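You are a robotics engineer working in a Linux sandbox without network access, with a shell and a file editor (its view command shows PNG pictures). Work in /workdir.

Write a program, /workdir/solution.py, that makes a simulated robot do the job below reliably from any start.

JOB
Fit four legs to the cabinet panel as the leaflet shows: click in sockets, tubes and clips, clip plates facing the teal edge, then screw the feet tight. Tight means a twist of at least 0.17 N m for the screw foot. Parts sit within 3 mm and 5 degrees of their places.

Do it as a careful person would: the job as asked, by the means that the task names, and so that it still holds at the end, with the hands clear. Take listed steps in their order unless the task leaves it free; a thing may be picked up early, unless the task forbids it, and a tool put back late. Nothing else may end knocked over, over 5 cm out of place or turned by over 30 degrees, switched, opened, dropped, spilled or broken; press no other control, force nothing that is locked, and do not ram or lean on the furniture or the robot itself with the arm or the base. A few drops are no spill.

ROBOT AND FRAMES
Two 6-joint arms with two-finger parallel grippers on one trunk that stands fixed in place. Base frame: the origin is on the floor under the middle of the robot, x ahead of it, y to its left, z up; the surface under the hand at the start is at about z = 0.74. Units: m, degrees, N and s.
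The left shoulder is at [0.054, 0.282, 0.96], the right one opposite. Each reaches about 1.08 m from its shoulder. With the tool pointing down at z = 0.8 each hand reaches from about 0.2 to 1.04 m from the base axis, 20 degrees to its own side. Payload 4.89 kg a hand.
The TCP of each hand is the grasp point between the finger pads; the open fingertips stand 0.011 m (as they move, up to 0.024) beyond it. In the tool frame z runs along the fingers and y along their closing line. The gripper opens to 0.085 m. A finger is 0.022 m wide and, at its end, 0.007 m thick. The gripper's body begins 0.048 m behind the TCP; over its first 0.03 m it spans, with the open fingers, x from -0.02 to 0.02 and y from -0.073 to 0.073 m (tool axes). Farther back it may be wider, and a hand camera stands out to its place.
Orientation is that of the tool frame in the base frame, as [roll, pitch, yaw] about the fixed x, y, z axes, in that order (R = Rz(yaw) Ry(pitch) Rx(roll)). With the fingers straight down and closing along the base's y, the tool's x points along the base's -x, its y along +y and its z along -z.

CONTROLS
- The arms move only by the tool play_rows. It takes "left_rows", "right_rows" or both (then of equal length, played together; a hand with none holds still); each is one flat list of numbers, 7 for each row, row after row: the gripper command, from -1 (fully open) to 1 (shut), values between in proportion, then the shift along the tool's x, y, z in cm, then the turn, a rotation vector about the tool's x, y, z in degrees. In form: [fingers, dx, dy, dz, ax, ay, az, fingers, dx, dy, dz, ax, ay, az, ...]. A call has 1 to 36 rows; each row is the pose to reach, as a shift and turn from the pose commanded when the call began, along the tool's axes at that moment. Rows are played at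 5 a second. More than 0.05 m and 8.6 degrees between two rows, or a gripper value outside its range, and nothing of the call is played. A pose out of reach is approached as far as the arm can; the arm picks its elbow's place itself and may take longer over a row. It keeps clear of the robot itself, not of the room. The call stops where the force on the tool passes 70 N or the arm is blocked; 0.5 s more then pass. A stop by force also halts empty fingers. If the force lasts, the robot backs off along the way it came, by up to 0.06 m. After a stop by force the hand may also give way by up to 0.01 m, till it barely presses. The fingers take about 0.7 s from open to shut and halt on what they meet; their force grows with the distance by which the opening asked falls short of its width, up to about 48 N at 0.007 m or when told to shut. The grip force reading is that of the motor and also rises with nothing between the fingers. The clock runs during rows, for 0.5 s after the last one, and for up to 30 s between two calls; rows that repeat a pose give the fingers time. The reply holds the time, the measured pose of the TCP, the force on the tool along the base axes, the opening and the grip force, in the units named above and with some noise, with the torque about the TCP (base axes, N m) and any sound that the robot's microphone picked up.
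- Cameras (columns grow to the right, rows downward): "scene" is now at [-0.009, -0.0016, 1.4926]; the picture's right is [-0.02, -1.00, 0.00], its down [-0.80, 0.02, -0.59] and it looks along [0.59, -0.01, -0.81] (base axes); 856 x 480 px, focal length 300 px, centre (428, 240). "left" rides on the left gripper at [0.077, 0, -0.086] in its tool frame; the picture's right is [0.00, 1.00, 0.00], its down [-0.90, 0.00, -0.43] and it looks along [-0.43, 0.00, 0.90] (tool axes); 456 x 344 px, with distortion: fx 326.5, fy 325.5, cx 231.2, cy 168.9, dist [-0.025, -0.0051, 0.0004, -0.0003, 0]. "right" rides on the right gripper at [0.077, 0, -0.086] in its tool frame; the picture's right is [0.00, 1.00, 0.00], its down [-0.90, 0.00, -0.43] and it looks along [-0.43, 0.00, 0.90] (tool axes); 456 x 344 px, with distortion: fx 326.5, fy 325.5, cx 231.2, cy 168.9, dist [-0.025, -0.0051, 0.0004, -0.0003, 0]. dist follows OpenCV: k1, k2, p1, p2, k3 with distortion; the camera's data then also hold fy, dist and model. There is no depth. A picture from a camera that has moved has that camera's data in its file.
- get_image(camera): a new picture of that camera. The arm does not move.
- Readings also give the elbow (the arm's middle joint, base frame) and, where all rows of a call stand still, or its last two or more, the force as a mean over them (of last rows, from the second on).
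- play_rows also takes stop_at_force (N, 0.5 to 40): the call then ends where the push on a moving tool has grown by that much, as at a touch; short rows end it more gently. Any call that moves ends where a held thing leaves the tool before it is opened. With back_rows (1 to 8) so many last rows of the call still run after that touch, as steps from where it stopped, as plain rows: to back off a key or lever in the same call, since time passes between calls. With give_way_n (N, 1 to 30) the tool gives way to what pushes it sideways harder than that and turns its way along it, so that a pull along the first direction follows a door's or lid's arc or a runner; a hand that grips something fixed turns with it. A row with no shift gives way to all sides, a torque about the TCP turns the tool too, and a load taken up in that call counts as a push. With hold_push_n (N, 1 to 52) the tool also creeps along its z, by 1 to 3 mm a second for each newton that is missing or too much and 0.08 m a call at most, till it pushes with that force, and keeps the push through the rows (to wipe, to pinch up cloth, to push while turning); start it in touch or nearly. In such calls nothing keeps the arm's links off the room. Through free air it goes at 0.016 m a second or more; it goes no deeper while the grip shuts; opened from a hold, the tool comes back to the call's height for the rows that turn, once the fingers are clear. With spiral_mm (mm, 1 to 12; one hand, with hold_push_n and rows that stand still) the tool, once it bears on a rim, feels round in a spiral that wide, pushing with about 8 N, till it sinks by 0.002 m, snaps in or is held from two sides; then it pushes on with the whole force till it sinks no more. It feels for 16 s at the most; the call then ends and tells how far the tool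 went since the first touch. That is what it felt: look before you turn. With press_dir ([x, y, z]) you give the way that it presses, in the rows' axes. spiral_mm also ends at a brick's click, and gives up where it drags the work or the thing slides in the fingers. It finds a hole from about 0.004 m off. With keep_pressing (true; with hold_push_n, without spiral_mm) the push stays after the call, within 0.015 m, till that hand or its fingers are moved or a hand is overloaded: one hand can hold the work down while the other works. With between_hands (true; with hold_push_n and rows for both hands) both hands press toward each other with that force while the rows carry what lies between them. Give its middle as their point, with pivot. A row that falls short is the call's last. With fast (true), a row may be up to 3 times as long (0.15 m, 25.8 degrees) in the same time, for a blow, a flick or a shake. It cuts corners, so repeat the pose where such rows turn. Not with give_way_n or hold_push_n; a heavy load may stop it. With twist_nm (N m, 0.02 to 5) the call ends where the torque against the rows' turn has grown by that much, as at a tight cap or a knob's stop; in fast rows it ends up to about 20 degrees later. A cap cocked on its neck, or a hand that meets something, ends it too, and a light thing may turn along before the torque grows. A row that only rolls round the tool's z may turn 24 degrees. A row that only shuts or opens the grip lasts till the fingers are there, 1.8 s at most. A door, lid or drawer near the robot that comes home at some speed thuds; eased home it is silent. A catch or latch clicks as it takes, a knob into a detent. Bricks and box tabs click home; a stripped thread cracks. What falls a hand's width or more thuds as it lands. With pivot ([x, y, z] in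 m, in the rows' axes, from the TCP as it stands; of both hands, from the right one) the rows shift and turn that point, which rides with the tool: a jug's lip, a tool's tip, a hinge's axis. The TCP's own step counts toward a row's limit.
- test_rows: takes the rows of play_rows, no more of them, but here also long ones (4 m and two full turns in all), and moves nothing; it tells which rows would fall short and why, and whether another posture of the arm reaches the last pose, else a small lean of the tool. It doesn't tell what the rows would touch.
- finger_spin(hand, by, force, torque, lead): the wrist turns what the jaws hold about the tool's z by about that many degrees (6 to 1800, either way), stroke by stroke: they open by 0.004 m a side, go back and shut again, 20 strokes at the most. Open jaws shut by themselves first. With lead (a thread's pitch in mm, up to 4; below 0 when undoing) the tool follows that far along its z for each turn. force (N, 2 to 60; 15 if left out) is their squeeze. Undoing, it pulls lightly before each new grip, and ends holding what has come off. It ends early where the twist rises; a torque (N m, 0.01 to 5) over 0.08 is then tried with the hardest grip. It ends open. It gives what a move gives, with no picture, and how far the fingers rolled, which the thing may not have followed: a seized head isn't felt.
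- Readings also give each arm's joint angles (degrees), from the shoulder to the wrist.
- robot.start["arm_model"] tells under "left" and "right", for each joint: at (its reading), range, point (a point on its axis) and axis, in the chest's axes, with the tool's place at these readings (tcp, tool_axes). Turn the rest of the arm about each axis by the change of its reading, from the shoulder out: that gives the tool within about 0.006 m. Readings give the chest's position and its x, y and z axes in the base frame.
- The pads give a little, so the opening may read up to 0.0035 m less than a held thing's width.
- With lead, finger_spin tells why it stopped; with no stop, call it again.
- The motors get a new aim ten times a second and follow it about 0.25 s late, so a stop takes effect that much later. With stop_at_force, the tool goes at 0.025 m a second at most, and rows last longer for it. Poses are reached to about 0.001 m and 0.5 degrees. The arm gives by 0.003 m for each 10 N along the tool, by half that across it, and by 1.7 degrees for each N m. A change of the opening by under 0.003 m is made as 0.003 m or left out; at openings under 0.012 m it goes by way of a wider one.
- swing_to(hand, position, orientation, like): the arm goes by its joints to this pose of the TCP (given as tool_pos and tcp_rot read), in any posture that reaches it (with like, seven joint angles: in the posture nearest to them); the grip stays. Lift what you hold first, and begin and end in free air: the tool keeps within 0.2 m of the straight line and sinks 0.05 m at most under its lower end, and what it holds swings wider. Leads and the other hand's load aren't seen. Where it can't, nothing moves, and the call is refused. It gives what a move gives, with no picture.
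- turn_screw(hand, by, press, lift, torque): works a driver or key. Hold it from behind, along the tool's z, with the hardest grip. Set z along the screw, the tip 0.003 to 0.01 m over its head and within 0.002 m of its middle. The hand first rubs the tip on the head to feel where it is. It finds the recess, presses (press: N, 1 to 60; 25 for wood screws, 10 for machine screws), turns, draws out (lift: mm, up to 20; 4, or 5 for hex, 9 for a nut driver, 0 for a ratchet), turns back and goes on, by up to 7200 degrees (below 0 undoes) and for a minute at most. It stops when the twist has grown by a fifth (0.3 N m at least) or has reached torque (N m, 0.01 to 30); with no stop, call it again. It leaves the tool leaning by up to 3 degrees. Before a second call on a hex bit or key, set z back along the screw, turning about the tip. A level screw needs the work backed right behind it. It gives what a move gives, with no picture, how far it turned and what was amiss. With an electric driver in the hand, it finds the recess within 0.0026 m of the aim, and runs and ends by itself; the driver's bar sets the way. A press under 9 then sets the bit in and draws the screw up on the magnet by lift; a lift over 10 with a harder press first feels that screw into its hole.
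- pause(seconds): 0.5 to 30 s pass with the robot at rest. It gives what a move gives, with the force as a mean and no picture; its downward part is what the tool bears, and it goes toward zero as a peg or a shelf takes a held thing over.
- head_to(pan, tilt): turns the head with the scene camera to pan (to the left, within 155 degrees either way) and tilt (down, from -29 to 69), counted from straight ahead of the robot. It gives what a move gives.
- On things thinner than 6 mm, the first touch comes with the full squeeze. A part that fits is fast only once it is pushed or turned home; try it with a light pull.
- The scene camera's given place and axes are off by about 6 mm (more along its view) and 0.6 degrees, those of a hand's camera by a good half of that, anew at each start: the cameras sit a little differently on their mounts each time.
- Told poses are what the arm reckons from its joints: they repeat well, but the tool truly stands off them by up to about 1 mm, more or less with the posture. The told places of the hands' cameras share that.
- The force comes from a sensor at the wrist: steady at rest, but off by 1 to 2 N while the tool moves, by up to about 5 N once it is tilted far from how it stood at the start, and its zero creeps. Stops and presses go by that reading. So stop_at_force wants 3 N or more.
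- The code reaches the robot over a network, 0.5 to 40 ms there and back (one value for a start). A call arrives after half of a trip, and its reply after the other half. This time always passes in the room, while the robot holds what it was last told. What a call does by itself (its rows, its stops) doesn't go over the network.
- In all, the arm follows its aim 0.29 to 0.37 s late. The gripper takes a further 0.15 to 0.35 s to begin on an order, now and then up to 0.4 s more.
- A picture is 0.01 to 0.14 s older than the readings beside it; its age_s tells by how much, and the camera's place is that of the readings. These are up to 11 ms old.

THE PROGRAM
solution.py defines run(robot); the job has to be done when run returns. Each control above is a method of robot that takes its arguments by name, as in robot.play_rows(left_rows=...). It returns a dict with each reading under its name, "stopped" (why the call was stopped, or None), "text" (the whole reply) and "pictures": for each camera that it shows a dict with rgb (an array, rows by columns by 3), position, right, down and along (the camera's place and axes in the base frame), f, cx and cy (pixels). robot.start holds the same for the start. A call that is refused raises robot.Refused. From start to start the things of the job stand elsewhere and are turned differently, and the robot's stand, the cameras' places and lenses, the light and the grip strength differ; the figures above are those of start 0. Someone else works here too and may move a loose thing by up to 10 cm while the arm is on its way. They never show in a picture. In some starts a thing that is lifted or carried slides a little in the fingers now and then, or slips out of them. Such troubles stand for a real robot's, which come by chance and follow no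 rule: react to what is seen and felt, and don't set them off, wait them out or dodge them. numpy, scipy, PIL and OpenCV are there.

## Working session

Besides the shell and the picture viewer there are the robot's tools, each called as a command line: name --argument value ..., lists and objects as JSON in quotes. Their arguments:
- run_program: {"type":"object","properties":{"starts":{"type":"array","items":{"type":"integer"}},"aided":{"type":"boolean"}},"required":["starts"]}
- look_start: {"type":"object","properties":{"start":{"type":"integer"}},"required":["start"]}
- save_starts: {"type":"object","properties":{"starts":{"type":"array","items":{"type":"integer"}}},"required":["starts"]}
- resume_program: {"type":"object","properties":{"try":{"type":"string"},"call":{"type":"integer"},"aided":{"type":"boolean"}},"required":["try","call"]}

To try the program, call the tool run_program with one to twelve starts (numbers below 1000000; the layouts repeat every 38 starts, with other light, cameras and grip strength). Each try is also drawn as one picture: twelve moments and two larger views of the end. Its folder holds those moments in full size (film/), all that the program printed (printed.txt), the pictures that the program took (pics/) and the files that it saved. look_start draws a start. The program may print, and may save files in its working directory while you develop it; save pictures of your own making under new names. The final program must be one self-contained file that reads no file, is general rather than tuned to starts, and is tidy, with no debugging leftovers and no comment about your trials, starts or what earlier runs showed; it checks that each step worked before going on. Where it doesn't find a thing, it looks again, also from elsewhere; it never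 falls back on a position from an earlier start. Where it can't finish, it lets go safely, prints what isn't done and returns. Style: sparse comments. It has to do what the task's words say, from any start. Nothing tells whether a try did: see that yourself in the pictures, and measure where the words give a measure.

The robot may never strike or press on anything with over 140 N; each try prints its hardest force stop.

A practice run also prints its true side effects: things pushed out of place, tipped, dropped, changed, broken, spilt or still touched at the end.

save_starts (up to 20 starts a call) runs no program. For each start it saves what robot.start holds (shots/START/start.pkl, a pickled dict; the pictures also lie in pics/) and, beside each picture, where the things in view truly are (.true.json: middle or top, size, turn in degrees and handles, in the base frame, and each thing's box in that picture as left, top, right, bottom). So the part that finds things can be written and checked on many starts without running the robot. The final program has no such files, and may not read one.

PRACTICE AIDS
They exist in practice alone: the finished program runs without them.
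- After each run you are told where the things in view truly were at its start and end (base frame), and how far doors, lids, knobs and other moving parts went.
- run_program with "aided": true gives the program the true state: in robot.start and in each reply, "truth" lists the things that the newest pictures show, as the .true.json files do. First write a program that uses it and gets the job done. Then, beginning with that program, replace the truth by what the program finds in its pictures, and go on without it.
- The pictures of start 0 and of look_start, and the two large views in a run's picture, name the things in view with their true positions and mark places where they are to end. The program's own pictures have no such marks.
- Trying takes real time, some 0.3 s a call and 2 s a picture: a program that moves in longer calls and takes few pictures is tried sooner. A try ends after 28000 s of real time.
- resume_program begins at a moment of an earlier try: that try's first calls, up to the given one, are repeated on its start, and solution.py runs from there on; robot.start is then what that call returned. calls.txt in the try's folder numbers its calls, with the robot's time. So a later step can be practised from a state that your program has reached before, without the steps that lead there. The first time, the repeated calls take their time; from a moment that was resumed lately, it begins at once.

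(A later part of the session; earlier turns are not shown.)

View /workdir/tmp/m.png

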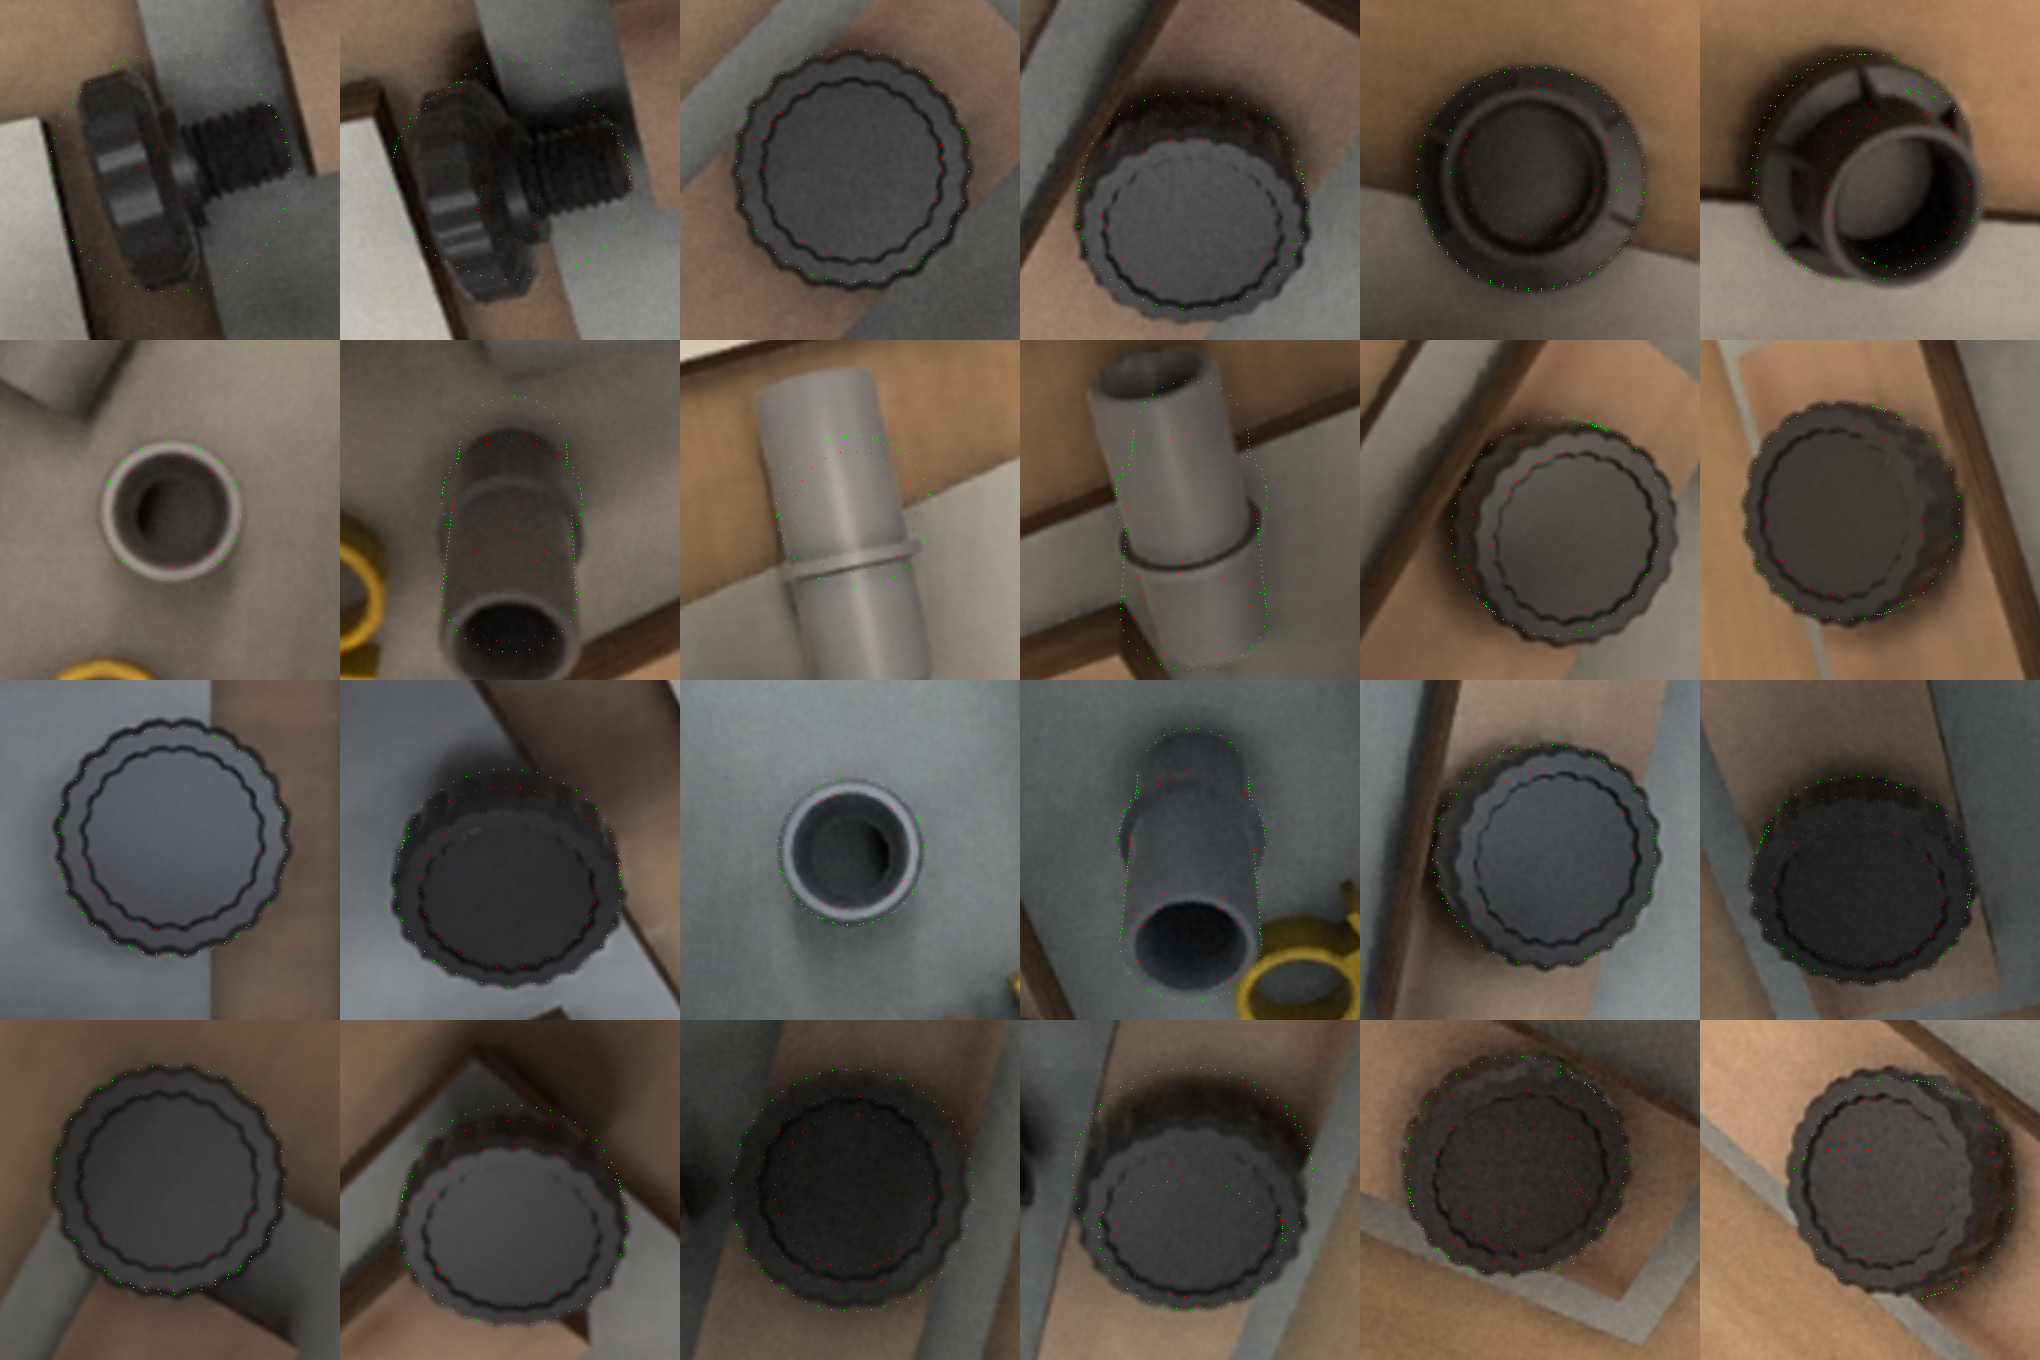

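```bash
cd /workdir; wc -l src/*.py; cat src/a_base.py src/b_shapes.py
```

```text
  108 src/a_base.py
  143 src/a_old.py
  176 src/b_shapes.py
  220 src/c_vision.py
  177 src/d_parts.py
   54 src/dev.py
   53 src/e_world.py
  192 src/f_arm.py
  133 src/g_cell.py
 1256 total
import itertools

import cv2
import numpy as np
from scipy import ndimage
from scipy.optimize import least_squares
from scipy.spatial.transform import Rotation

UP = np.array([0.0, 0.0, 1.0])
DOWN = np.diag([-1.0, 1.0, -1.0])
OPEN = 0.085
TABLE = 0.74
PANEL_TOP = TABLE + 0.018
HOLES = np.array([[-0.105, -0.0725, 0], [0.105, -0.0725, 0], [0.105, 0.0725, 0], [-0.105, 0.0725, 0]])


class Trouble(Exception):
    pass


def unit(v):
    v = np.asarray(v, float)
    return v / np.maximum(np.linalg.norm(v, axis=-1, keepdims=True), 1e-12)


def turn(vector):
    return Rotation.from_rotvec(vector, degrees=True).as_matrix()


def turn_of(matrix):
    return Rotation.from_matrix(matrix).as_rotvec(degrees=True)


def yawed(angle):
    return turn([0, 0, angle])


def heading(angle):
    return np.array([np.cos(np.radians(angle)), np.sin(np.radians(angle)), 0.0])


def wrap(angle):
    return (angle + 180.0) % 360.0 - 180.0


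def angle_between(a, b):
    return float(np.degrees(np.arccos(np.clip(unit(a) @ unit(b), -1, 1))))


def across(axis):
    u = unit(np.cross(axis, UP if abs(axis[2]) < 0.9 else [0.0, 1.0, 0.0]))
    return u, np.cross(axis, u)


def tip_reach(opening):
    """How far the fingertips stand beyond the TCP."""
    return min(0.024, np.sqrt(0.05715 ** 2 - (opening / 2 - 0.005) ** 2) - 0.032)


class Kinematics:
    """Closed-form model of one arm in its elbow-up posture; angles in degrees."""

    def __init__(self, model, chest):
        point, axis = np.array(model["point"]) + chest, np.array(model["axis"])
        self.base, self.sign = point[0], np.sign(axis[0, 2])
        flat = point - np.outer((point - self.base) @ axis[1], axis[1])
        self.upper = np.linalg.norm(flat[3] - flat[1])
        self.fore = np.linalg.norm(flat[4] - flat[3])
        self.offset = (point[5] - self.base) @ axis[1]
        self.wrist = abs((point[6] - point[5]) @ axis[5])
        self.tool = abs((np.array(model["tcp"]) + chest - point[5]) @ axis[6])
        self.limits = np.delete(np.array(model["range"]), 2, axis=0)
        self.limits[4] = 12.0, 168.0

    def inverse(self, p, R):
        """Joint angles for poses, and the least distance to a joint's limit."""
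        p, R = np.reshape(p, (-1, 3)), np.reshape(R, (-1, 3, 3))
        z = R[:, :, 2]
        w = p - self.tool * z - self.base
        far = np.maximum(np.hypot(w[:, 0], w[:, 1]), abs(self.offset) + 1e-6)
        pan = np.arctan2(w[:, 1], w[:, 0]) - np.arcsin(self.offset / far)
        out = np.stack([np.cos(pan), np.sin(pan), 0 * pan], 1)
        side = np.cross(UP, out)
        a = unit(np.cross(z, side))
        r, h = ((w - self.wrist * a) * out).sum(1), (w - self.wrist * a)[:, 2]
        cos = (r * r + h * h - self.upper ** 2 - self.fore ** 2) / (2 * self.upper * self.fore)
        elbow = np.arccos(np.clip(cos, -1, 1))
        lift = np.arctan2(r, h) - np.arctan2(self.fore * np.sin(elbow), self.upper + self.fore * np.cos(elbow))
        pitch = np.arctan2(-a[:, 2], (a * out).sum(1))
        swing = np.arccos(np.clip(self.sign * (z * side).sum(1), -1, 1))
        roll = np.arctan2((np.cross(-a, R[:, :, 0]) * z).sum(1), (-a * R[:, :, 0]).sum(1))
        q = np.degrees(np.stack([self.sign * pan, lift, elbow, lift + elbow - pitch, swing, self.sign * roll], 1))
        return q, np.minimum(q - self.limits[:, 0], self.limits[:, 1] - q).min(1)

    def forward(self, q):
        """Tool poses and the joints' places (shoulder, elbow, wrists) for joint angles."""
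        pan, lift, elbow, bend, swing, roll = np.radians(np.reshape(q, (-1, 6))).T[:, :, None]
        out = np.hstack([np.cos(pan), self.sign * np.sin(pan), 0 * pan])
        side = np.cross(UP, out)
        ray = lambda t: np.sin(t) * out + np.cos(t) * UP
        knee = self.base + self.upper * ray(lift)
        first = knee + self.fore * ray(lift + elbow)
        second = first + self.offset * side
        a = ray(lift + elbow - bend + np.pi / 2)
        third = second + self.wrist * a
        z = self.sign * np.cos(swing) * side + np.sin(swing) * np.cross(side, a)
        x = -np.cos(roll) * a - self.sign * np.sin(roll) * np.cross(z, a)
        return third + self.tool * z, np.stack([x, np.cross(z, x), z], 2), np.stack([knee, first, second, third], 1)
from a_base import *  # DEV


def box_distance(points, half):
    d = np.abs(points) - half
    return np.linalg.norm(np.maximum(d, 0), axis=-1) + np.minimum(d.max(-1), 0)


def corners(low, high):
    return np.array([[x, y, z] for x in (low[0], high[0]) for y in (low[1], high[1]) for z in (low[2], high[2])])


def grid(xs, ys, zs):
    return np.stack(np.meshgrid(xs, ys, zs, indexing="ij"), -1).reshape(-1, 3)


def circle(radius, height, count):
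    a = np.arange(count) * 2 * np.pi / count
    return np.stack([radius * np.cos(a), radius * np.sin(a), np.full(count, float(height))], 1)


class Shape:
    """A part turned about its z (up when fitted), about its middle; given in mm from its lower end."""

    def __init__(self, name, tone, outline, rings, walls, lumps, blocks=()):
        self.name, self.tone = name, tone
        outline = np.array(outline, float)
        self.half, self.radius = outline[:, 1].max() / 2000, outline[:, 0].max() / 1000
        place = lambda rows: [np.reshape(row, (-1, 2)) / 1000 - [0, self.half] for row in rows]
        self.walls = place(walls)
        self.blocks = [(np.array(low) / 1000, np.array(high) / 1000) for low, high in blocks]
        solid = np.zeros((400, 800), np.uint8)
        for sign in (1, -1):
            cv2.fillPoly(solid, [np.round(outline * [4 * sign, 4] + [400, 40]).astype(np.int32)], 1)
        field = ndimage.distance_transform_edt(1 - solid) - ndimage.distance_transform_edt(solid)
        self.field = (field[:, 400:] / 4000).astype(np.float32)
        points, tangents = [], []
        for r, z in place([rings])[0]:
            points.append(circle(r, z, int(r * 2000)))
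            tangents.append(unit(np.cross(UP, points[-1])))
        self.lumps = [np.vstack([circle(r, z, 20) for r, z in lump]) for lump in place(lumps)]
        if outline[:, 0].min() > 0:
            rims = np.stack([circle(r, z, 12) for r, z in place([outline])[0]], 1)
            self.lumps = [np.vstack([rims[k - 1], rims[k]]) for k in range(12)]
        for low, high in self.blocks:
            self.lumps.append(corners(low, high))
            for a, b in itertools.combinations(self.lumps[-1], 2):
                if np.count_nonzero(a != b) == 1:
                    n = int(np.linalg.norm(b - a) / 0.003) + 1
                    points.append(a + (np.arange(n)[:, None] + 0.5) / n * (b - a))
                    tangents.append(np.tile(unit(b - a), (n, 1)))
        self.points, self.tangents = np.vstack(points), np.vstack(tangents)
        self.hull = np.vstack(self.lumps)
        self.cuts = np.cumsum([len(lump) for lump in self.lumps])[:-1]
        self.size = np.linalg.norm(self.hull, axis=1).max()

    def distance(self, points):
        col = np.hypot(points[..., 0], points[..., 1]) * 4000
        row = (points[..., 2] + self.half) * 4000 + 40
        c, r = np.minimum(col, 399), np.clip(row, 0, 399)
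        d = self.field[(r + 0.5).astype(int), (c + 0.5).astype(int)] + np.hypot(col - c, row - r) / 4000
        for low, high in self.blocks:
            d = np.minimum(d, box_distance(points - (low + high) / 2, (high - low) / 2))
        return d

    def edges(self, eye):
        """Edge points seen from eye, their sideways directions, and whether they lie on the outline."""
        points, tangents = [self.points], [self.tangents]
        far, bearing = max(np.hypot(eye[0], eye[1]), 1e-6), np.arctan2(eye[1], eye[0])
        for (r0, z0), (r1, z1) in self.walls:
            cos = (r0 + (r1 - r0) * (eye[2] - z0) / (z1 - z0)) / far
            n = int((z1 - z0) / 0.002) + 1
            for a in bearing + np.arccos(cos) * np.array([1, -1]) if abs(cos) < 0.97 else ():
                low, high = (np.array([r * np.cos(a), r * np.sin(a), z]) for r, z in ((r0, z0), (r1, z1)))
                points.append(low + (np.arange(n)[:, None] + 0.5) / n * (high - low))
                tangents.append(np.tile(unit(high - low), (n, 1)))
        points, tangents = np.vstack(points), np.vstack(tangents)
        ray = unit(eye - points)
        side = np.cross(ray, tangents)
        steps = np.geomspace(0.0012, 2 * self.size, 22)[:, None, None]
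        seen = (self.distance(points + steps * ray).min(0) > -0.0005) & (np.linalg.norm(side, axis=1) > 0.3)
        points, ray, side = points[seen], ray[seen], unit(side[seen])
        steps = np.r_[-steps[::2], np.zeros((1, 1, 1)), steps[::2]]
        free = [self.distance(points + s * 0.0012 * side + steps * ray).min(0) > 0 for s in (1, -1)]
        return points, np.where(free[1][:, None], -side, side), free[0] != free[1]


SOCKET = Shape("socket", "dark",
               outline=[(0, 0), (5.5, 0), (6.7, 1.5), (6.7, 12), (28, 12), (28, 15.5), (20.8, 15.5), (19.8, 38),
                        (16, 38), (16, 19), (0, 19)],
               rings=[(6.3, 0.4), (28, 12), (28, 15.5), (19.8, 38), (16, 38)],
               walls=[[(6.7, 1.5), (6.7, 12)], [(28, 12), (28, 15.5)], [(20.1, 30), (19.8, 38)]],
               lumps=[[(6.7, 0), (6.7, 12)], [(28, 12), (28, 15.5)], [(23, 15.5), (19.8, 38)]])
TUBE = Shape("tube", "blue",
             outline=[(0, 0), (14, 0), (15, 1.5), (15, 31), (18, 31), (18, 34), (15, 34), (15, 76), (12, 76),
                      (12, 62), (0, 62)],
             rings=[(14.6, 0.3), (18, 31), (18, 34), (15, 76), (12, 76)],
             walls=[[(15, 2), (15, 30)], [(18, 31), (18, 34)], [(15, 35), (15, 76)]],
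             lumps=[[(15, 0), (15, 76)], [(18, 31), (18, 34)]])
FOOT = Shape("foot", "dark",
             outline=[(0, 0), (8, 0), (9, 1.5), (9, 23), (15, 23), (15, 28), (21, 28), (25.3, 31.5), (25.3, 41),
                      (24, 42), (0, 42)],
             rings=[(8.5, 0.3), (15, 23), (21, 28), (25.3, 31.5), (25.1, 41.5), (19.5, 42)],
             walls=[[(9, 1.5), (9, 23)], [(15, 23), (15, 26.5)], [(25.3, 31.5), (25.3, 41)]],
             lumps=[[(9, 0), (9, 23)], [(15, 23), (15, 28)], [(21, 28), (25.3, 31.5)], [(25.3, 31.5), (25.3, 42)]])
CLIP = Shape("clip", "yellow",
             outline=[(15.7, 0), (19.5, 0), (19.5, 18), (15.7, 18)],
             rings=[(19.5, 0), (19.5, 18), (15.7, 0), (15.7, 18)],
             walls=[[(19.5, 0), (19.5, 18)]],
             lumps=[],
             blocks=[((18, -6, -7), (27.5, 6, 7)), ((27.5, -17.5, -9), (30.5, 17.5, 9))])
SHAPES = SOCKET, TUBE, CLIP, FOOT


class Part:
    """A shape at a pose; below the level floor it is hidden in its seat."""

    def __init__(self, shape, p, R, score=0.0, floor=-np.inf):
        self.shape, self.p, self.R, self.score, self.floor = shape, np.array(p, float), R, score, floor

    @property
    def axis(self):
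        return self.R[:, 2]

    def placed(self, points):
        return self.p + points @ self.R.T

    def distance(self, points):
        return self.shape.distance((points - self.p) @ self.R)

    def carried(self, p, R):
        return Part(self.shape, p + R @ self.p, R @ self.R, self.score)

    def seen_from(self, p, R):
        return self.carried(-R.T @ p, R.T)


def frame_of(axis):
    return np.stack([*across(unit(axis)), unit(axis)], 1)


def hand_lumps(opening):
    """Convex pieces of the fingers and their links, in the tool's frame."""
    h, t = opening / 2, tip_reach(opening)
    link = [(h + 0.001, t - 0.040), (h + 0.014, t - 0.040), (h + 0.032, t - 0.048), (0.069, -0.076), (0.069, -0.09),
            (0.007, -0.08)]
    lumps = [corners(*box) for box in hand_boxes(opening)[:2]]
    lumps.append(np.array([[x, y, z] for x in (-0.0195, 0.0195) for y, z in link]))
    return lumps + [lump * [1, -1, 1] for lump in lumps]


def hand_boxes(opening):
    """Boxes round one finger, the body and the camera; the other half of the hand mirrors them in y."""
    h, t = opening / 2, tip_reach(opening)
    return np.array([[(-0.011, h, t - 0.038), (0.011, h + 0.0075, t)],
                     [(-0.008, h + 0.007, t - 0.042), (0.008, h + 0.0135, t - 0.006)],
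                     [(-0.0195, h, t - 0.055), (0.0195, min(h + 0.034, 0.073), t - 0.040)],
                     [(-0.0195, 0, t - 0.075), (0.0195, min(h + 0.047, 0.073), t - 0.055)],
                     [(-0.0195, 0, -0.098), (0.0195, 0.072, t - 0.075)],
                     [(-0.055, 0, -0.12), (0.0375, 0.022, -0.08)],
                     [(0.0375, 0, -0.125), (0.099, 0.017, -0.079)]])


def hand_points(opening):
    points = []
    for k, (low, high) in enumerate(hand_boxes(opening)):
        counts = np.ceil((high - low) / (0.008 if k < 2 else 0.018)).astype(int) + 1
        inside = grid(*map(np.linspace, low, high, counts))
        points.append(inside[(np.isclose(inside, high) | np.isclose(inside, low) & (low != 0)).any(1)])
    points = np.vstack(points)
    return np.vstack([points, points * [1, -1, 1]])


def hand_distance(points, opening):
    points = np.where([False, True, False], np.abs(points), points)
    return np.min([box_distance(points - (low + high) / 2, (high - low) / 2) for low, high in hand_boxes(opening)], 0)
```

```bash
cd /workdir; cat src/c_vision.py src/d_parts.py
```

```text
from b_shapes import *  # DEV


def sample(image, pixels):
    pixels = np.asarray(pixels, np.float32)
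    rows = pixels.reshape(-1, pixels.shape[-2], 2)
    return cv2.remap(image, rows, None, cv2.INTER_LINEAR, borderMode=cv2.BORDER_REPLICATE).reshape(pixels.shape[:-1])


def fill_hull(image, pixels, value):
    hull = cv2.convexHull(np.round(np.clip(pixels, -3000, 3000) * 16).astype(np.int32))
    cv2.fillConvexPoly(image, hull, value, shift=4)


def camera_pose(picture):
    axes = np.array([picture["right"], picture["down"], picture["along"]], float).T
    return np.array(picture["position"], float), Rotation.from_matrix(axes).as_matrix()


class View:
    """A picture, the pose of its camera, and how much each pixel looks like each material."""

    def __init__(self, picture, neutral=0.0):
        rgb = picture["rgb"].astype(np.float32)
        self.focal = np.array([picture["f"], picture.get("fy", picture["f"])])
        self.centre = np.array([picture["cx"], picture["cy"]])
        self.dist = np.array(picture.get("dist", np.zeros(5)), float)
        self.told = self.position, self.axes = camera_pose(picture)
        self.size = np.array(rgb.shape[1::-1])
        self.gray = cv2.GaussianBlur(rgb.mean(2), (0, 0), 0.7)
        log = np.log(cv2.GaussianBlur(rgb, (0, 0), 1.0) + 4)
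        self.blue = log[..., 2] - (log[..., 0] + log[..., 1]) / 2
        self.green = log[..., 1] - log[..., 0]
        self.neutral, self.tones, self.tool = neutral, {}, None
        self.picture = picture  # DEV
        self.clear = np.ones(self.gray.shape, np.uint8)

    def correct(self, fix):
        self.position, self.axes = self.told[0] + self.told[1] @ fix[:3], self.told[1] @ turn(fix[3:6])

    def cover(self, lumps, margin=2):
        mask = np.zeros_like(self.clear)
        for lump in lumps:
            lump = lump[(lump - self.position) @ self.axes[:, 2] > 0.005]
            if len(lump):
                fill_hull(mask, self.project(lump), 1)
        self.clear &= 1 - cv2.dilate(mask, np.ones((2 * margin + 1,) * 2, np.uint8))

    def project(self, points):
        c = (np.asarray(points) - self.position) @ self.axes
        n = np.clip(c[..., :2] / np.maximum(c[..., 2:], 1e-3), -3, 3)
        k1, k2, p1, p2, k3 = self.dist
        x, y = n[..., 0], n[..., 1]
        r = np.minimum(x * x + y * y, 1.5)
        gain = 1 + r * (k1 + r * (k2 + r * k3))
        bent = np.stack([x * gain + 2 * p1 * x * y + p2 * (r + 2 * x * x),
                         y * gain + 2 * p2 * x * y + p1 * (r + 2 * y * y)], -1)
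        return bent * self.focal + self.centre

    def on_level(self, pixels, z):
        n = ((np.asarray(pixels, float) - self.centre) / self.focal).reshape(-1, 1, 2)
        n = cv2.undistortPoints(n, np.eye(3), self.dist).reshape(-1, 2)
        rays = np.c_[n, np.ones(len(n))] @ self.axes.T
        return self.position + rays * (z - self.position[2]) / np.minimum(rays[:, 2:], -1e-3)

    def shows(self, pixels, margin=2):
        inside = ((pixels >= margin) & (pixels <= self.size - 1 - margin)).all(-1)
        at = np.clip(pixels + 0.5, 0, self.size - 1).astype(int)
        return inside & (self.clear[at[..., 1], at[..., 0]] > 0)

    def tone(self, name):
        """From -1 to 1: how much each pixel looks dark, blue, yellow or like wood."""
        if name not in self.tones:
            blue = self.blue - self.neutral
            wood = (blue < -0.2) & (self.gray > 55) & (self.clear > 0)
            level = np.median(self.gray[wood]) if wood.mean() > 0.03 else 0.6 * np.percentile(self.gray, 80)
            gray = self.gray / level
            if name == "wood":
                tone = np.tanh((-0.17 - blue) / 0.06)
            elif name == "yellow":
                tone = np.minimum(np.tanh((-0.62 - blue) / 0.12), np.tanh((self.green - 0.36 * blue - 0.03) / 0.06))
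            elif name == "dark":
                tone = np.tanh((0.72 + np.clip(blue + 0.12, -0.3, 0) * 1.3 - gray) / 0.1)
            else:
                tone = np.tanh((blue - 0.026) / 0.02)
                tone = np.where(blue > -0.1, np.maximum(tone, np.clip((0.8 - gray) * 6, -1, 0.1)), tone)
                tone = np.minimum(tone, np.clip((gray - 0.55) * 6, -0.3, 1))
            self.tones[name] = tone.astype(np.float32)
        return self.tones[name]


def find_holes(view):
    """Middles of the round holes in bright surfaces, taken at the panel's level."""
    size = int(view.focal[0] * 0.028 / (view.position[2] - PANEL_TOP)) | 1
    ground = cv2.morphologyEx(view.gray, cv2.MORPH_CLOSE, np.ones((size, size), np.uint8))
    mask = (view.gray < 0.72 * ground) & (ground > 0.6 * np.percentile(ground, 97))
    _, _, stats, middles = cv2.connectedComponentsWithStats(mask.astype(np.uint8))
    spokes, radii, found = circle(1, 0, 24), np.arange(0.004, 0.012, 0.0001), []
    design = np.c_[spokes[:, :2], np.ones(24)]
    for area, middle in zip(stats[1:, 4], middles[1:]):
        at = view.on_level([middle], PANEL_TOP)[0]
        rim = view.project(at + 0.008 * spokes)
        if not view.shows(rim, 4).all() or not 0.5 < area / (cv2.contourArea(rim.astype(np.float32)) + 1e-6) < 1.7:
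            continue
        for _ in range(2):
            profile = sample(view.gray, view.project(at + spokes[:, None] * radii[:, None]))
            r = radii[ndimage.gaussian_filter1d(profile, 6, axis=1, order=1).argmax(1)]
            fit = np.linalg.lstsq(design, r, rcond=None)[0]
            at = at + [fit[0], fit[1], 0]
        if np.std(r - design @ fit) < 0.0002 + 0.4 * np.linalg.norm(view.position - at) / view.focal[0]:
            found.append(at)
    return np.array(found).reshape(-1, 3)


def fit_flat(model, seen):
    """The shift and yaw that lay the model's points on the seen ones."""
    a, b = (model - model.mean(0))[:, :2] @ [1, 1j], (seen - seen.mean(0))[:, :2] @ [1, 1j]
    yaw = np.degrees(np.angle(np.vdot(a, b)))
    return seen.mean(0) - yawed(yaw) @ model.mean(0), yaw


def find_panel(view):
    """Middle and yaw (but for a half turn) of the panel's pattern of holes, or None."""
    holes, best = find_holes(view), (0.008, None)
    for a, b in itertools.permutations(holes, 2):
        if abs(np.linalg.norm(a - b) - np.linalg.norm(HOLES[0] - HOLES[2])) < 0.015:
            p, yaw = fit_flat(HOLES[[0, 2]], np.array([a, b]))
            gaps = np.linalg.norm((p + HOLES @ yawed(yaw).T)[:, None] - holes, axis=2)
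            if gaps.min(1).max() < best[0]:
                best = gaps.min(1).max(), fit_flat(HOLES, holes[gaps.argmin(1)])
    return best[1]


def calibrate(views, p, yaw):
    """A hand camera's offset from its told pose, and the panel's pose, from the holes in several views."""
    sights = []
    for view in views:
        for hole in find_holes(view):
            gaps = np.linalg.norm(p + HOLES @ yawed(yaw).T - hole, axis=1)
            if gaps.min() < 0.035:
                sights.append((view, gaps.argmin(), view.project(hole)))

    def misses(x):
        holes = [x[6], x[7], PANEL_TOP] + HOLES @ yawed(x[8]).T
        for view in views:
            view.correct(x)
        return np.concatenate([view.project(holes[k]) - at for view, k, at in sights] + [x[:3] * 20, x[3:6] * 0.2])

    if len(sights) < 8:
        return None
    fit = least_squares(misses, [0] * 6 + [p[0], p[1], yaw], loss="soft_l1", f_scale=0.3,
                        x_scale=[0.001] * 3 + [0.1] * 3 + [0.001, 0.001, 0.1])
    if np.median(np.abs(misses(fit.x))) > 0.5:
        return None
    return fit.x[:6], np.array([*fit.x[6:8], PANEL_TOP]), fit.x[8]


def panel_tint(view, p, yaw):
    at = view.project(p + grid(np.linspace(-0.08, 0.08, 9), np.linspace(-0.06, 0.06, 9), [0]) @ yawed(yaw).T)
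    return float(np.median(sample(view.blue, at)[view.shows(at)])) + 0.028


def tealness(views, p, yaw):
    """How much greener than the panel the long edge on the side of the panel's -y is."""
    total = 0.0
    for view in views:
        strip = grid(np.linspace(-0.13, 0.13, 27), np.linspace(-0.13, -0.118, 13), [0]).reshape(27, 13, 3)
        at = view.project(p + strip @ yawed(yaw).T)
        green, seen = sample(view.green, at), view.shows(at).all(1)
        total += np.clip(green.max(1) - green[:, -1] - 0.04, 0, 0.2)[seen].sum()
    return total


def mean_tone(views, name, points, maps=None):
    total, count = 0.0, 0.0
    for k, view in enumerate(views):
        at = view.project(points)
        seen = view.shows(at)
        total, count = total + seen * sample(maps[k] if maps else view.tone(name), at), count + seen
    return total / np.maximum(count, 1), count


def match_furniture(views, points, woody, xs, ys, yaws):
    """The place and yaw at which the points look most like wood where they should, and least elsewhere."""
    def best(places, yaws):
        scores = [mean_tone(views, "wood", places[:, None] + points @ yawed(yaw).T)[0] @ woody for yaw in yaws]
        j, i = np.unravel_index(np.argmax(scores), (len(yaws), len(places)))
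        return places[i], yaws[j], scores[j][i] / len(points)

    p, yaw, score = best(grid(xs, ys, [TABLE]), yaws)
    for step in (0.008, 0.003, 0.001):
        near = np.arange(-2, 3)
        p, yaw, score = best(p + grid(near * step, near * step, [0]), yaw + near * step * 300)
    return p, yaw, score


def outline_points(low, high, z, count):
    xs, ys = np.linspace(low[0], high[0], count), np.linspace(low[1], high[1], count)
    return np.vstack([grid(xs, ys[[0, -1]], [z]), grid(xs[[0, -1]], ys[1:-1], [z])])


BOARD = [((-0.145, -0.13, 0), (0.145, 0.13, 0.012)), ((-0.095, -0.1, 0), (-0.045, 0.1, 0.026)),
         ((0.075, -0.1, 0), (0.125, 0.1, 0.036))]


def find_board(views, xs, ys, yaws):
    points, woody = [], []
    for (low, high), sign in zip(BOARD, (-1, 1, 1)):
        for inset in (0.004, 0.012, -0.004, -0.012):
            points.append(outline_points(np.add(low, inset), np.subtract(high, inset), high[2], 5))
            woody += [sign * np.sign(inset)] * len(points[-1])
    return match_furniture(views, np.vstack(points), np.array(woody), xs, ys, yaws)


def find_leaflet(views, xs, ys):
    face = lambda sides, zs: grid([0], sides, zs) @ np.array([[1, 0, 0], [0, 1, 0], [0.364, 0, 1]]) - [0.096, 0, 0]
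    paper = np.vstack([face(np.linspace(-0.2, 0.2, 15), [0.008, 0.025]), face([-0.2, 0.2], np.arange(0.04, 0.13, 0.02))])
    wood = np.vstack([grid([-0.104, -0.12], np.linspace(-0.2, 0.2, 15), [0]), face([-0.225, 0.225], np.arange(0, 0.13, 0.02))])
    woody = np.r_[-np.ones(len(paper)), np.ones(len(wood))]
    return match_furniture(views, np.vstack([paper, wood]), woody, xs, ys, np.arange(-24, 25, 4))
from c_vision import *  # DEV


def silhouette(shape, pixels, size):
    mask = np.zeros(size[::-1], np.uint8)
    for lump in np.split(pixels, shape.cuts):
        fill_hull(mask, lump, 1)
    return mask


def attitudes(shape):
    if shape is CLIP:
        return [yawed(a) @ turn([0, tilt, 0]) @ yawed(spin) for a in range(0, 360, 20)
                for tilt, spin in ((0, 0), (90, 0), (90, 70), (90, 180))]
    tilts = {SOCKET: (28, 60, 85, 110, 145), TUBE: (50, 74, 90), FOOT: (30, 59, 90, 120, 152)}[shape]
    return [np.eye(3), turn([0, 180, 0])] + [yawed(a) @ turn([0, tilt, 0]) for tilt in tilts for a in range(0, 360, 20)]


def propose(shape, views, spot, span, keep=3):
    """Poses near a spot at which the shape's silhouettes cover the most of its tone."""
    cell = 0.0016
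    shifts = grid(np.arange(-span, span + 1e-6, 0.002), np.arange(-span, span + 1e-6, 0.002), np.arange(-0.018, 0.03, 0.003))
    inner = int(1.25 * shape.size / cell)
    outer = inner + int((span + 0.025) / cell)
    patches = []
    for view in views:
        middle, scale = view.project(spot), view.focal[0] * cell / ((spot - view.position) @ view.axes[:, 2])
        if scale > 0 and view.shows(middle):
            warp = np.c_[np.eye(2) * scale, middle - outer * scale]
            patch = cv2.warpAffine(view.tone(shape.tone) * view.clear, warp, (2 * outer + 1,) * 2,
                                   flags=cv2.INTER_LINEAR | cv2.WARP_INVERSE_MAP)
            at = np.clip((view.project(spot + shifts) - middle) / scale + outer - inner + 0.5, 0, 2 * (outer - inner))
            patches.append((view, middle, scale, patch, at.astype(int)))
    found = []
    for R in attitudes(shape) if patches else ():
        total = 0.0
        for view, middle, scale, patch, at in patches:
            pixels = (view.project(spot + shape.hull @ R.T) - middle) / scale + inner
            mask = silhouette(shape, pixels, (2 * inner + 1,) * 2).astype(np.float32)
            total = total + cv2.matchTemplate(patch, mask, cv2.TM_CCORR)[at[:, 1], at[:, 0]]
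        sunk = spot[2] + shifts[:, 2] + (shape.hull @ R[2]).min() < TABLE - 0.003
        k = np.where(sunk, -np.inf, total).argmax()
        found.append(Part(shape, spot + shifts[k], R, total[k]))
    found.sort(key=lambda part: -part.score)
    chosen = [part for part in found if abs(part.axis[2]) > 0.99][:2]
    for part in found:
        if len(chosen) < 2 + keep and all(twist_between(part, other) > 25 for other in chosen):
            chosen.append(part)
    return chosen + [flipped(part) for part in chosen if shape is TUBE and not any(
        twist_between(flipped(part), other) < 20 for other in chosen)]


def flipped(part):
    return Part(part.shape, part.p, part.R @ turn([180, 0, 0]), part.score)


def twist_between(a, b):
    tilt = angle_between(a.axis, b.axis)
    return max(min(tilt, 180 - tilt), angle_between(a.R[:, 0], b.R[:, 0])) if a.shape is CLIP else tilt


def edge_profiles(part, view, offsets):
    """The part's visible edge points, their normals in the picture, and the edge strength along these."""
    points, side, outline = part.shape.edges((view.position - part.p) @ part.R)
    points, side = part.placed(points), side @ part.R.T
    at = view.project(points)
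    seen = view.shows(at, 3) & (points[:, 2] > part.floor)
    points, at, outline = points[seen], at[seen], outline[seen]
    normal = unit(view.project(points + 0.0005 * side[seen]) - at)
    if not len(points):
        return points, normal, np.zeros((0, len(offsets))), outline
    line = at[:, None] + offsets[:, None] * normal[:, None]
    along = normal[:, None, ::-1] * [1, -1]

    def step(image):
        ahead, behind = (sum(sample(image, line + s * normal[:, None] + t * along) for t in (-1, 1)) / 2 for s in (1, -1))
        return ahead - behind, (ahead + behind) / 2

    rise, level = step(view.gray)
    rise = rise / (level.mean(1, keepdims=True) + 30)
    tint = step(view.blue)[0] * np.clip(level / 80, 0, 1) ** 2
    if part.shape.tone == "dark":
        border = np.maximum(rise, -0.3 * rise)
    elif part.shape.tone == "blue":
        border = 0.6 * np.abs(rise) + np.clip(-2 * tint, 0, 0.3)
    else:
        border = 0.4 * np.abs(rise) + np.maximum(0.5 * tint, 0)
    return points, normal, np.where(outline[:, None], border, np.abs(rise)), outline


def refine(part, views, reaches=(0.004, 0.003, 0.002, 0.0012), hold=None):
    """Moves the part's edges onto the pictures' edges; hold(part) gives further equations on the step."""
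    for reach in reaches:
        rows, misses, weights = [], [], []
        for view in views:
            depth = np.linalg.norm(part.p - view.position) / view.focal[0]
            width = max(1.5, reach / depth)
            offsets = np.arange(-int(3 * width), int(3 * width) + 1) * 0.5
            points, normal, strength, _ = edge_profiles(part, view, offsets)
            if len(points) < 5:
                continue
            peak = (strength[:, 1:-1] >= strength[:, :-2]) & (strength[:, 1:-1] > strength[:, 2:])
            k = (np.sqrt(np.abs(strength[:, 1:-1])) * peak * np.exp(-0.5 * (offsets[1:-1] / width) ** 2)).argmax(1) + 1
            a, b, c = (strength[np.arange(len(k)), k + j] for j in (-1, 0, 1))
            shift = offsets[k] + 0.5 * np.clip(0.5 * (a - c) / np.minimum(a - 2 * b + c, -1e-6), -0.5, 0.5)
            at = view.project(points)
            slope = np.stack([((view.project(points + 1e-4 * e) - at) * normal).sum(1) / 1e-4 for e in np.eye(3)], 1)
            rows.append(np.c_[slope, np.cross(points - part.p, slope)] * depth)
            misses.append(shift * depth)
            weights.append(np.clip(b / 0.12, 0, 1) ** 2 * peak.any(1) / (0.0003 + 0.5 * depth) ** 2 / 8)
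        if not rows:
            break
        J, miss, weight = np.vstack(rows), np.concatenate(misses), np.concatenate(weights)
        A, target = hold(part) if hold else (np.zeros((0, 6)), np.zeros(0))
        stiff, step = np.diag([1 / 0.01 ** 2] * 3 + [1 / 0.3 ** 2] * 3) + A.T @ A, np.zeros(6)
        for scale in (1.0, 0.5, 0.35, 0.3):
            w = weight / (1 + ((miss - J @ step) / (scale * reach)) ** 2) ** 2
            step = np.linalg.solve((J.T * w) @ J + stiff, (J.T * w) @ miss + A.T @ target)
        part = Part(part.shape, part.p + step[:3], turn(np.degrees(step[3:])) @ part.R, floor=part.floor)
    return part


def upright(part):
    """Holds a part upright at its height."""
    rows = np.eye(6)[2:5] / [[0.0001], [0.001], [0.001]]
    return rows, np.r_[0, np.cross(part.axis, UP)[:2] / 0.001]


def support(part, views):
    """Shares of the outline and of the inner edges that the pictures bear out, and the mean tone inside."""
    found, outlines, tones = [], [], []
    offsets = np.arange(-6, 7) * 0.5
    for view in views:
        _, _, strength, outline = edge_profiles(part, view, offsets)
        near, wide = strength[:, 4:9].max(1, initial=0), strength.max(1, initial=0)
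        found.append(np.clip(near / np.where(outline, 0.12, 0.08), 0, 1) * (near / np.maximum(wide, 1e-6)) ** 2)
        outlines.append(outline)
        if len(outline):
            mask = silhouette(part.shape, view.project(part.placed(part.shape.hull)), view.size) & view.clear
            tones.append(view.tone(part.shape.tone)[mask > 0])
    found, outline = np.concatenate(found), np.concatenate(outlines)
    if outline.sum() < 15:
        return 0.0, 0.0, -1.0
    return found[outline].mean(), found[~outline].sum() / max(10, (~outline).sum()), np.concatenate(tones).mean()


def rate(part, views, ground=None):
    outline, inner, tone = support(part, views)
    part.score = 0.55 * outline + 0.3 * inner + 0.15 * tone
    if ground:
        gaps = ground(part.placed(part.shape.hull))
        racked = part.shape.tone == "dark" and part.axis[2] > 0.95
        gap = min(abs(gaps.min()), abs(gaps[part.shape.cuts[0]:].min()) if racked else 1)
        part.score -= min(0.2, 25 * max(0.0, gap - 0.002))
    return part


def identify(tone, views, spot, ground):
    """The likely parts at a spot, the best first."""
    guesses = [part for shape in SHAPES if shape.tone == tone
               for part in propose(shape, views, spot, 0.028 if shape is CLIP else 0.016)]
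    parts = [rate(refine(part, views), views, ground) for part in guesses]
    return sorted(parts, key=lambda part: -part.score)


def spots_of(tone, views, xs, ys):
    """Places at the parts' height where the views agree on a tone, the strongest first."""
    maps = []
    for view in views:
        blur = 0.007 * view.focal[0] / (view.position[2] - TABLE)
        maps.append(cv2.GaussianBlur(np.maximum(view.tone(tone), 0) * view.clear, (0, 0), blur))
    levels = TABLE + np.array([0.018, 0.033, 0.05, 0.08] if tone == "blue" else [0.018, 0.033])
    points = grid(xs, ys, levels).reshape(len(xs), -1, 3)
    value, count = mean_tone(views, tone, points, maps)
    value = cv2.GaussianBlur((value * count / (count + 0.3)).reshape(len(xs), len(ys), -1).max(2), (0, 0), 1.2)
    peaks = np.argwhere((value == ndimage.maximum_filter(value, 7)) & (value > 0.17))
    return [np.array([xs[i], ys[j], TABLE + 0.028]) for i, j in sorted(peaks, key=lambda ij: -value[tuple(ij)])]
```

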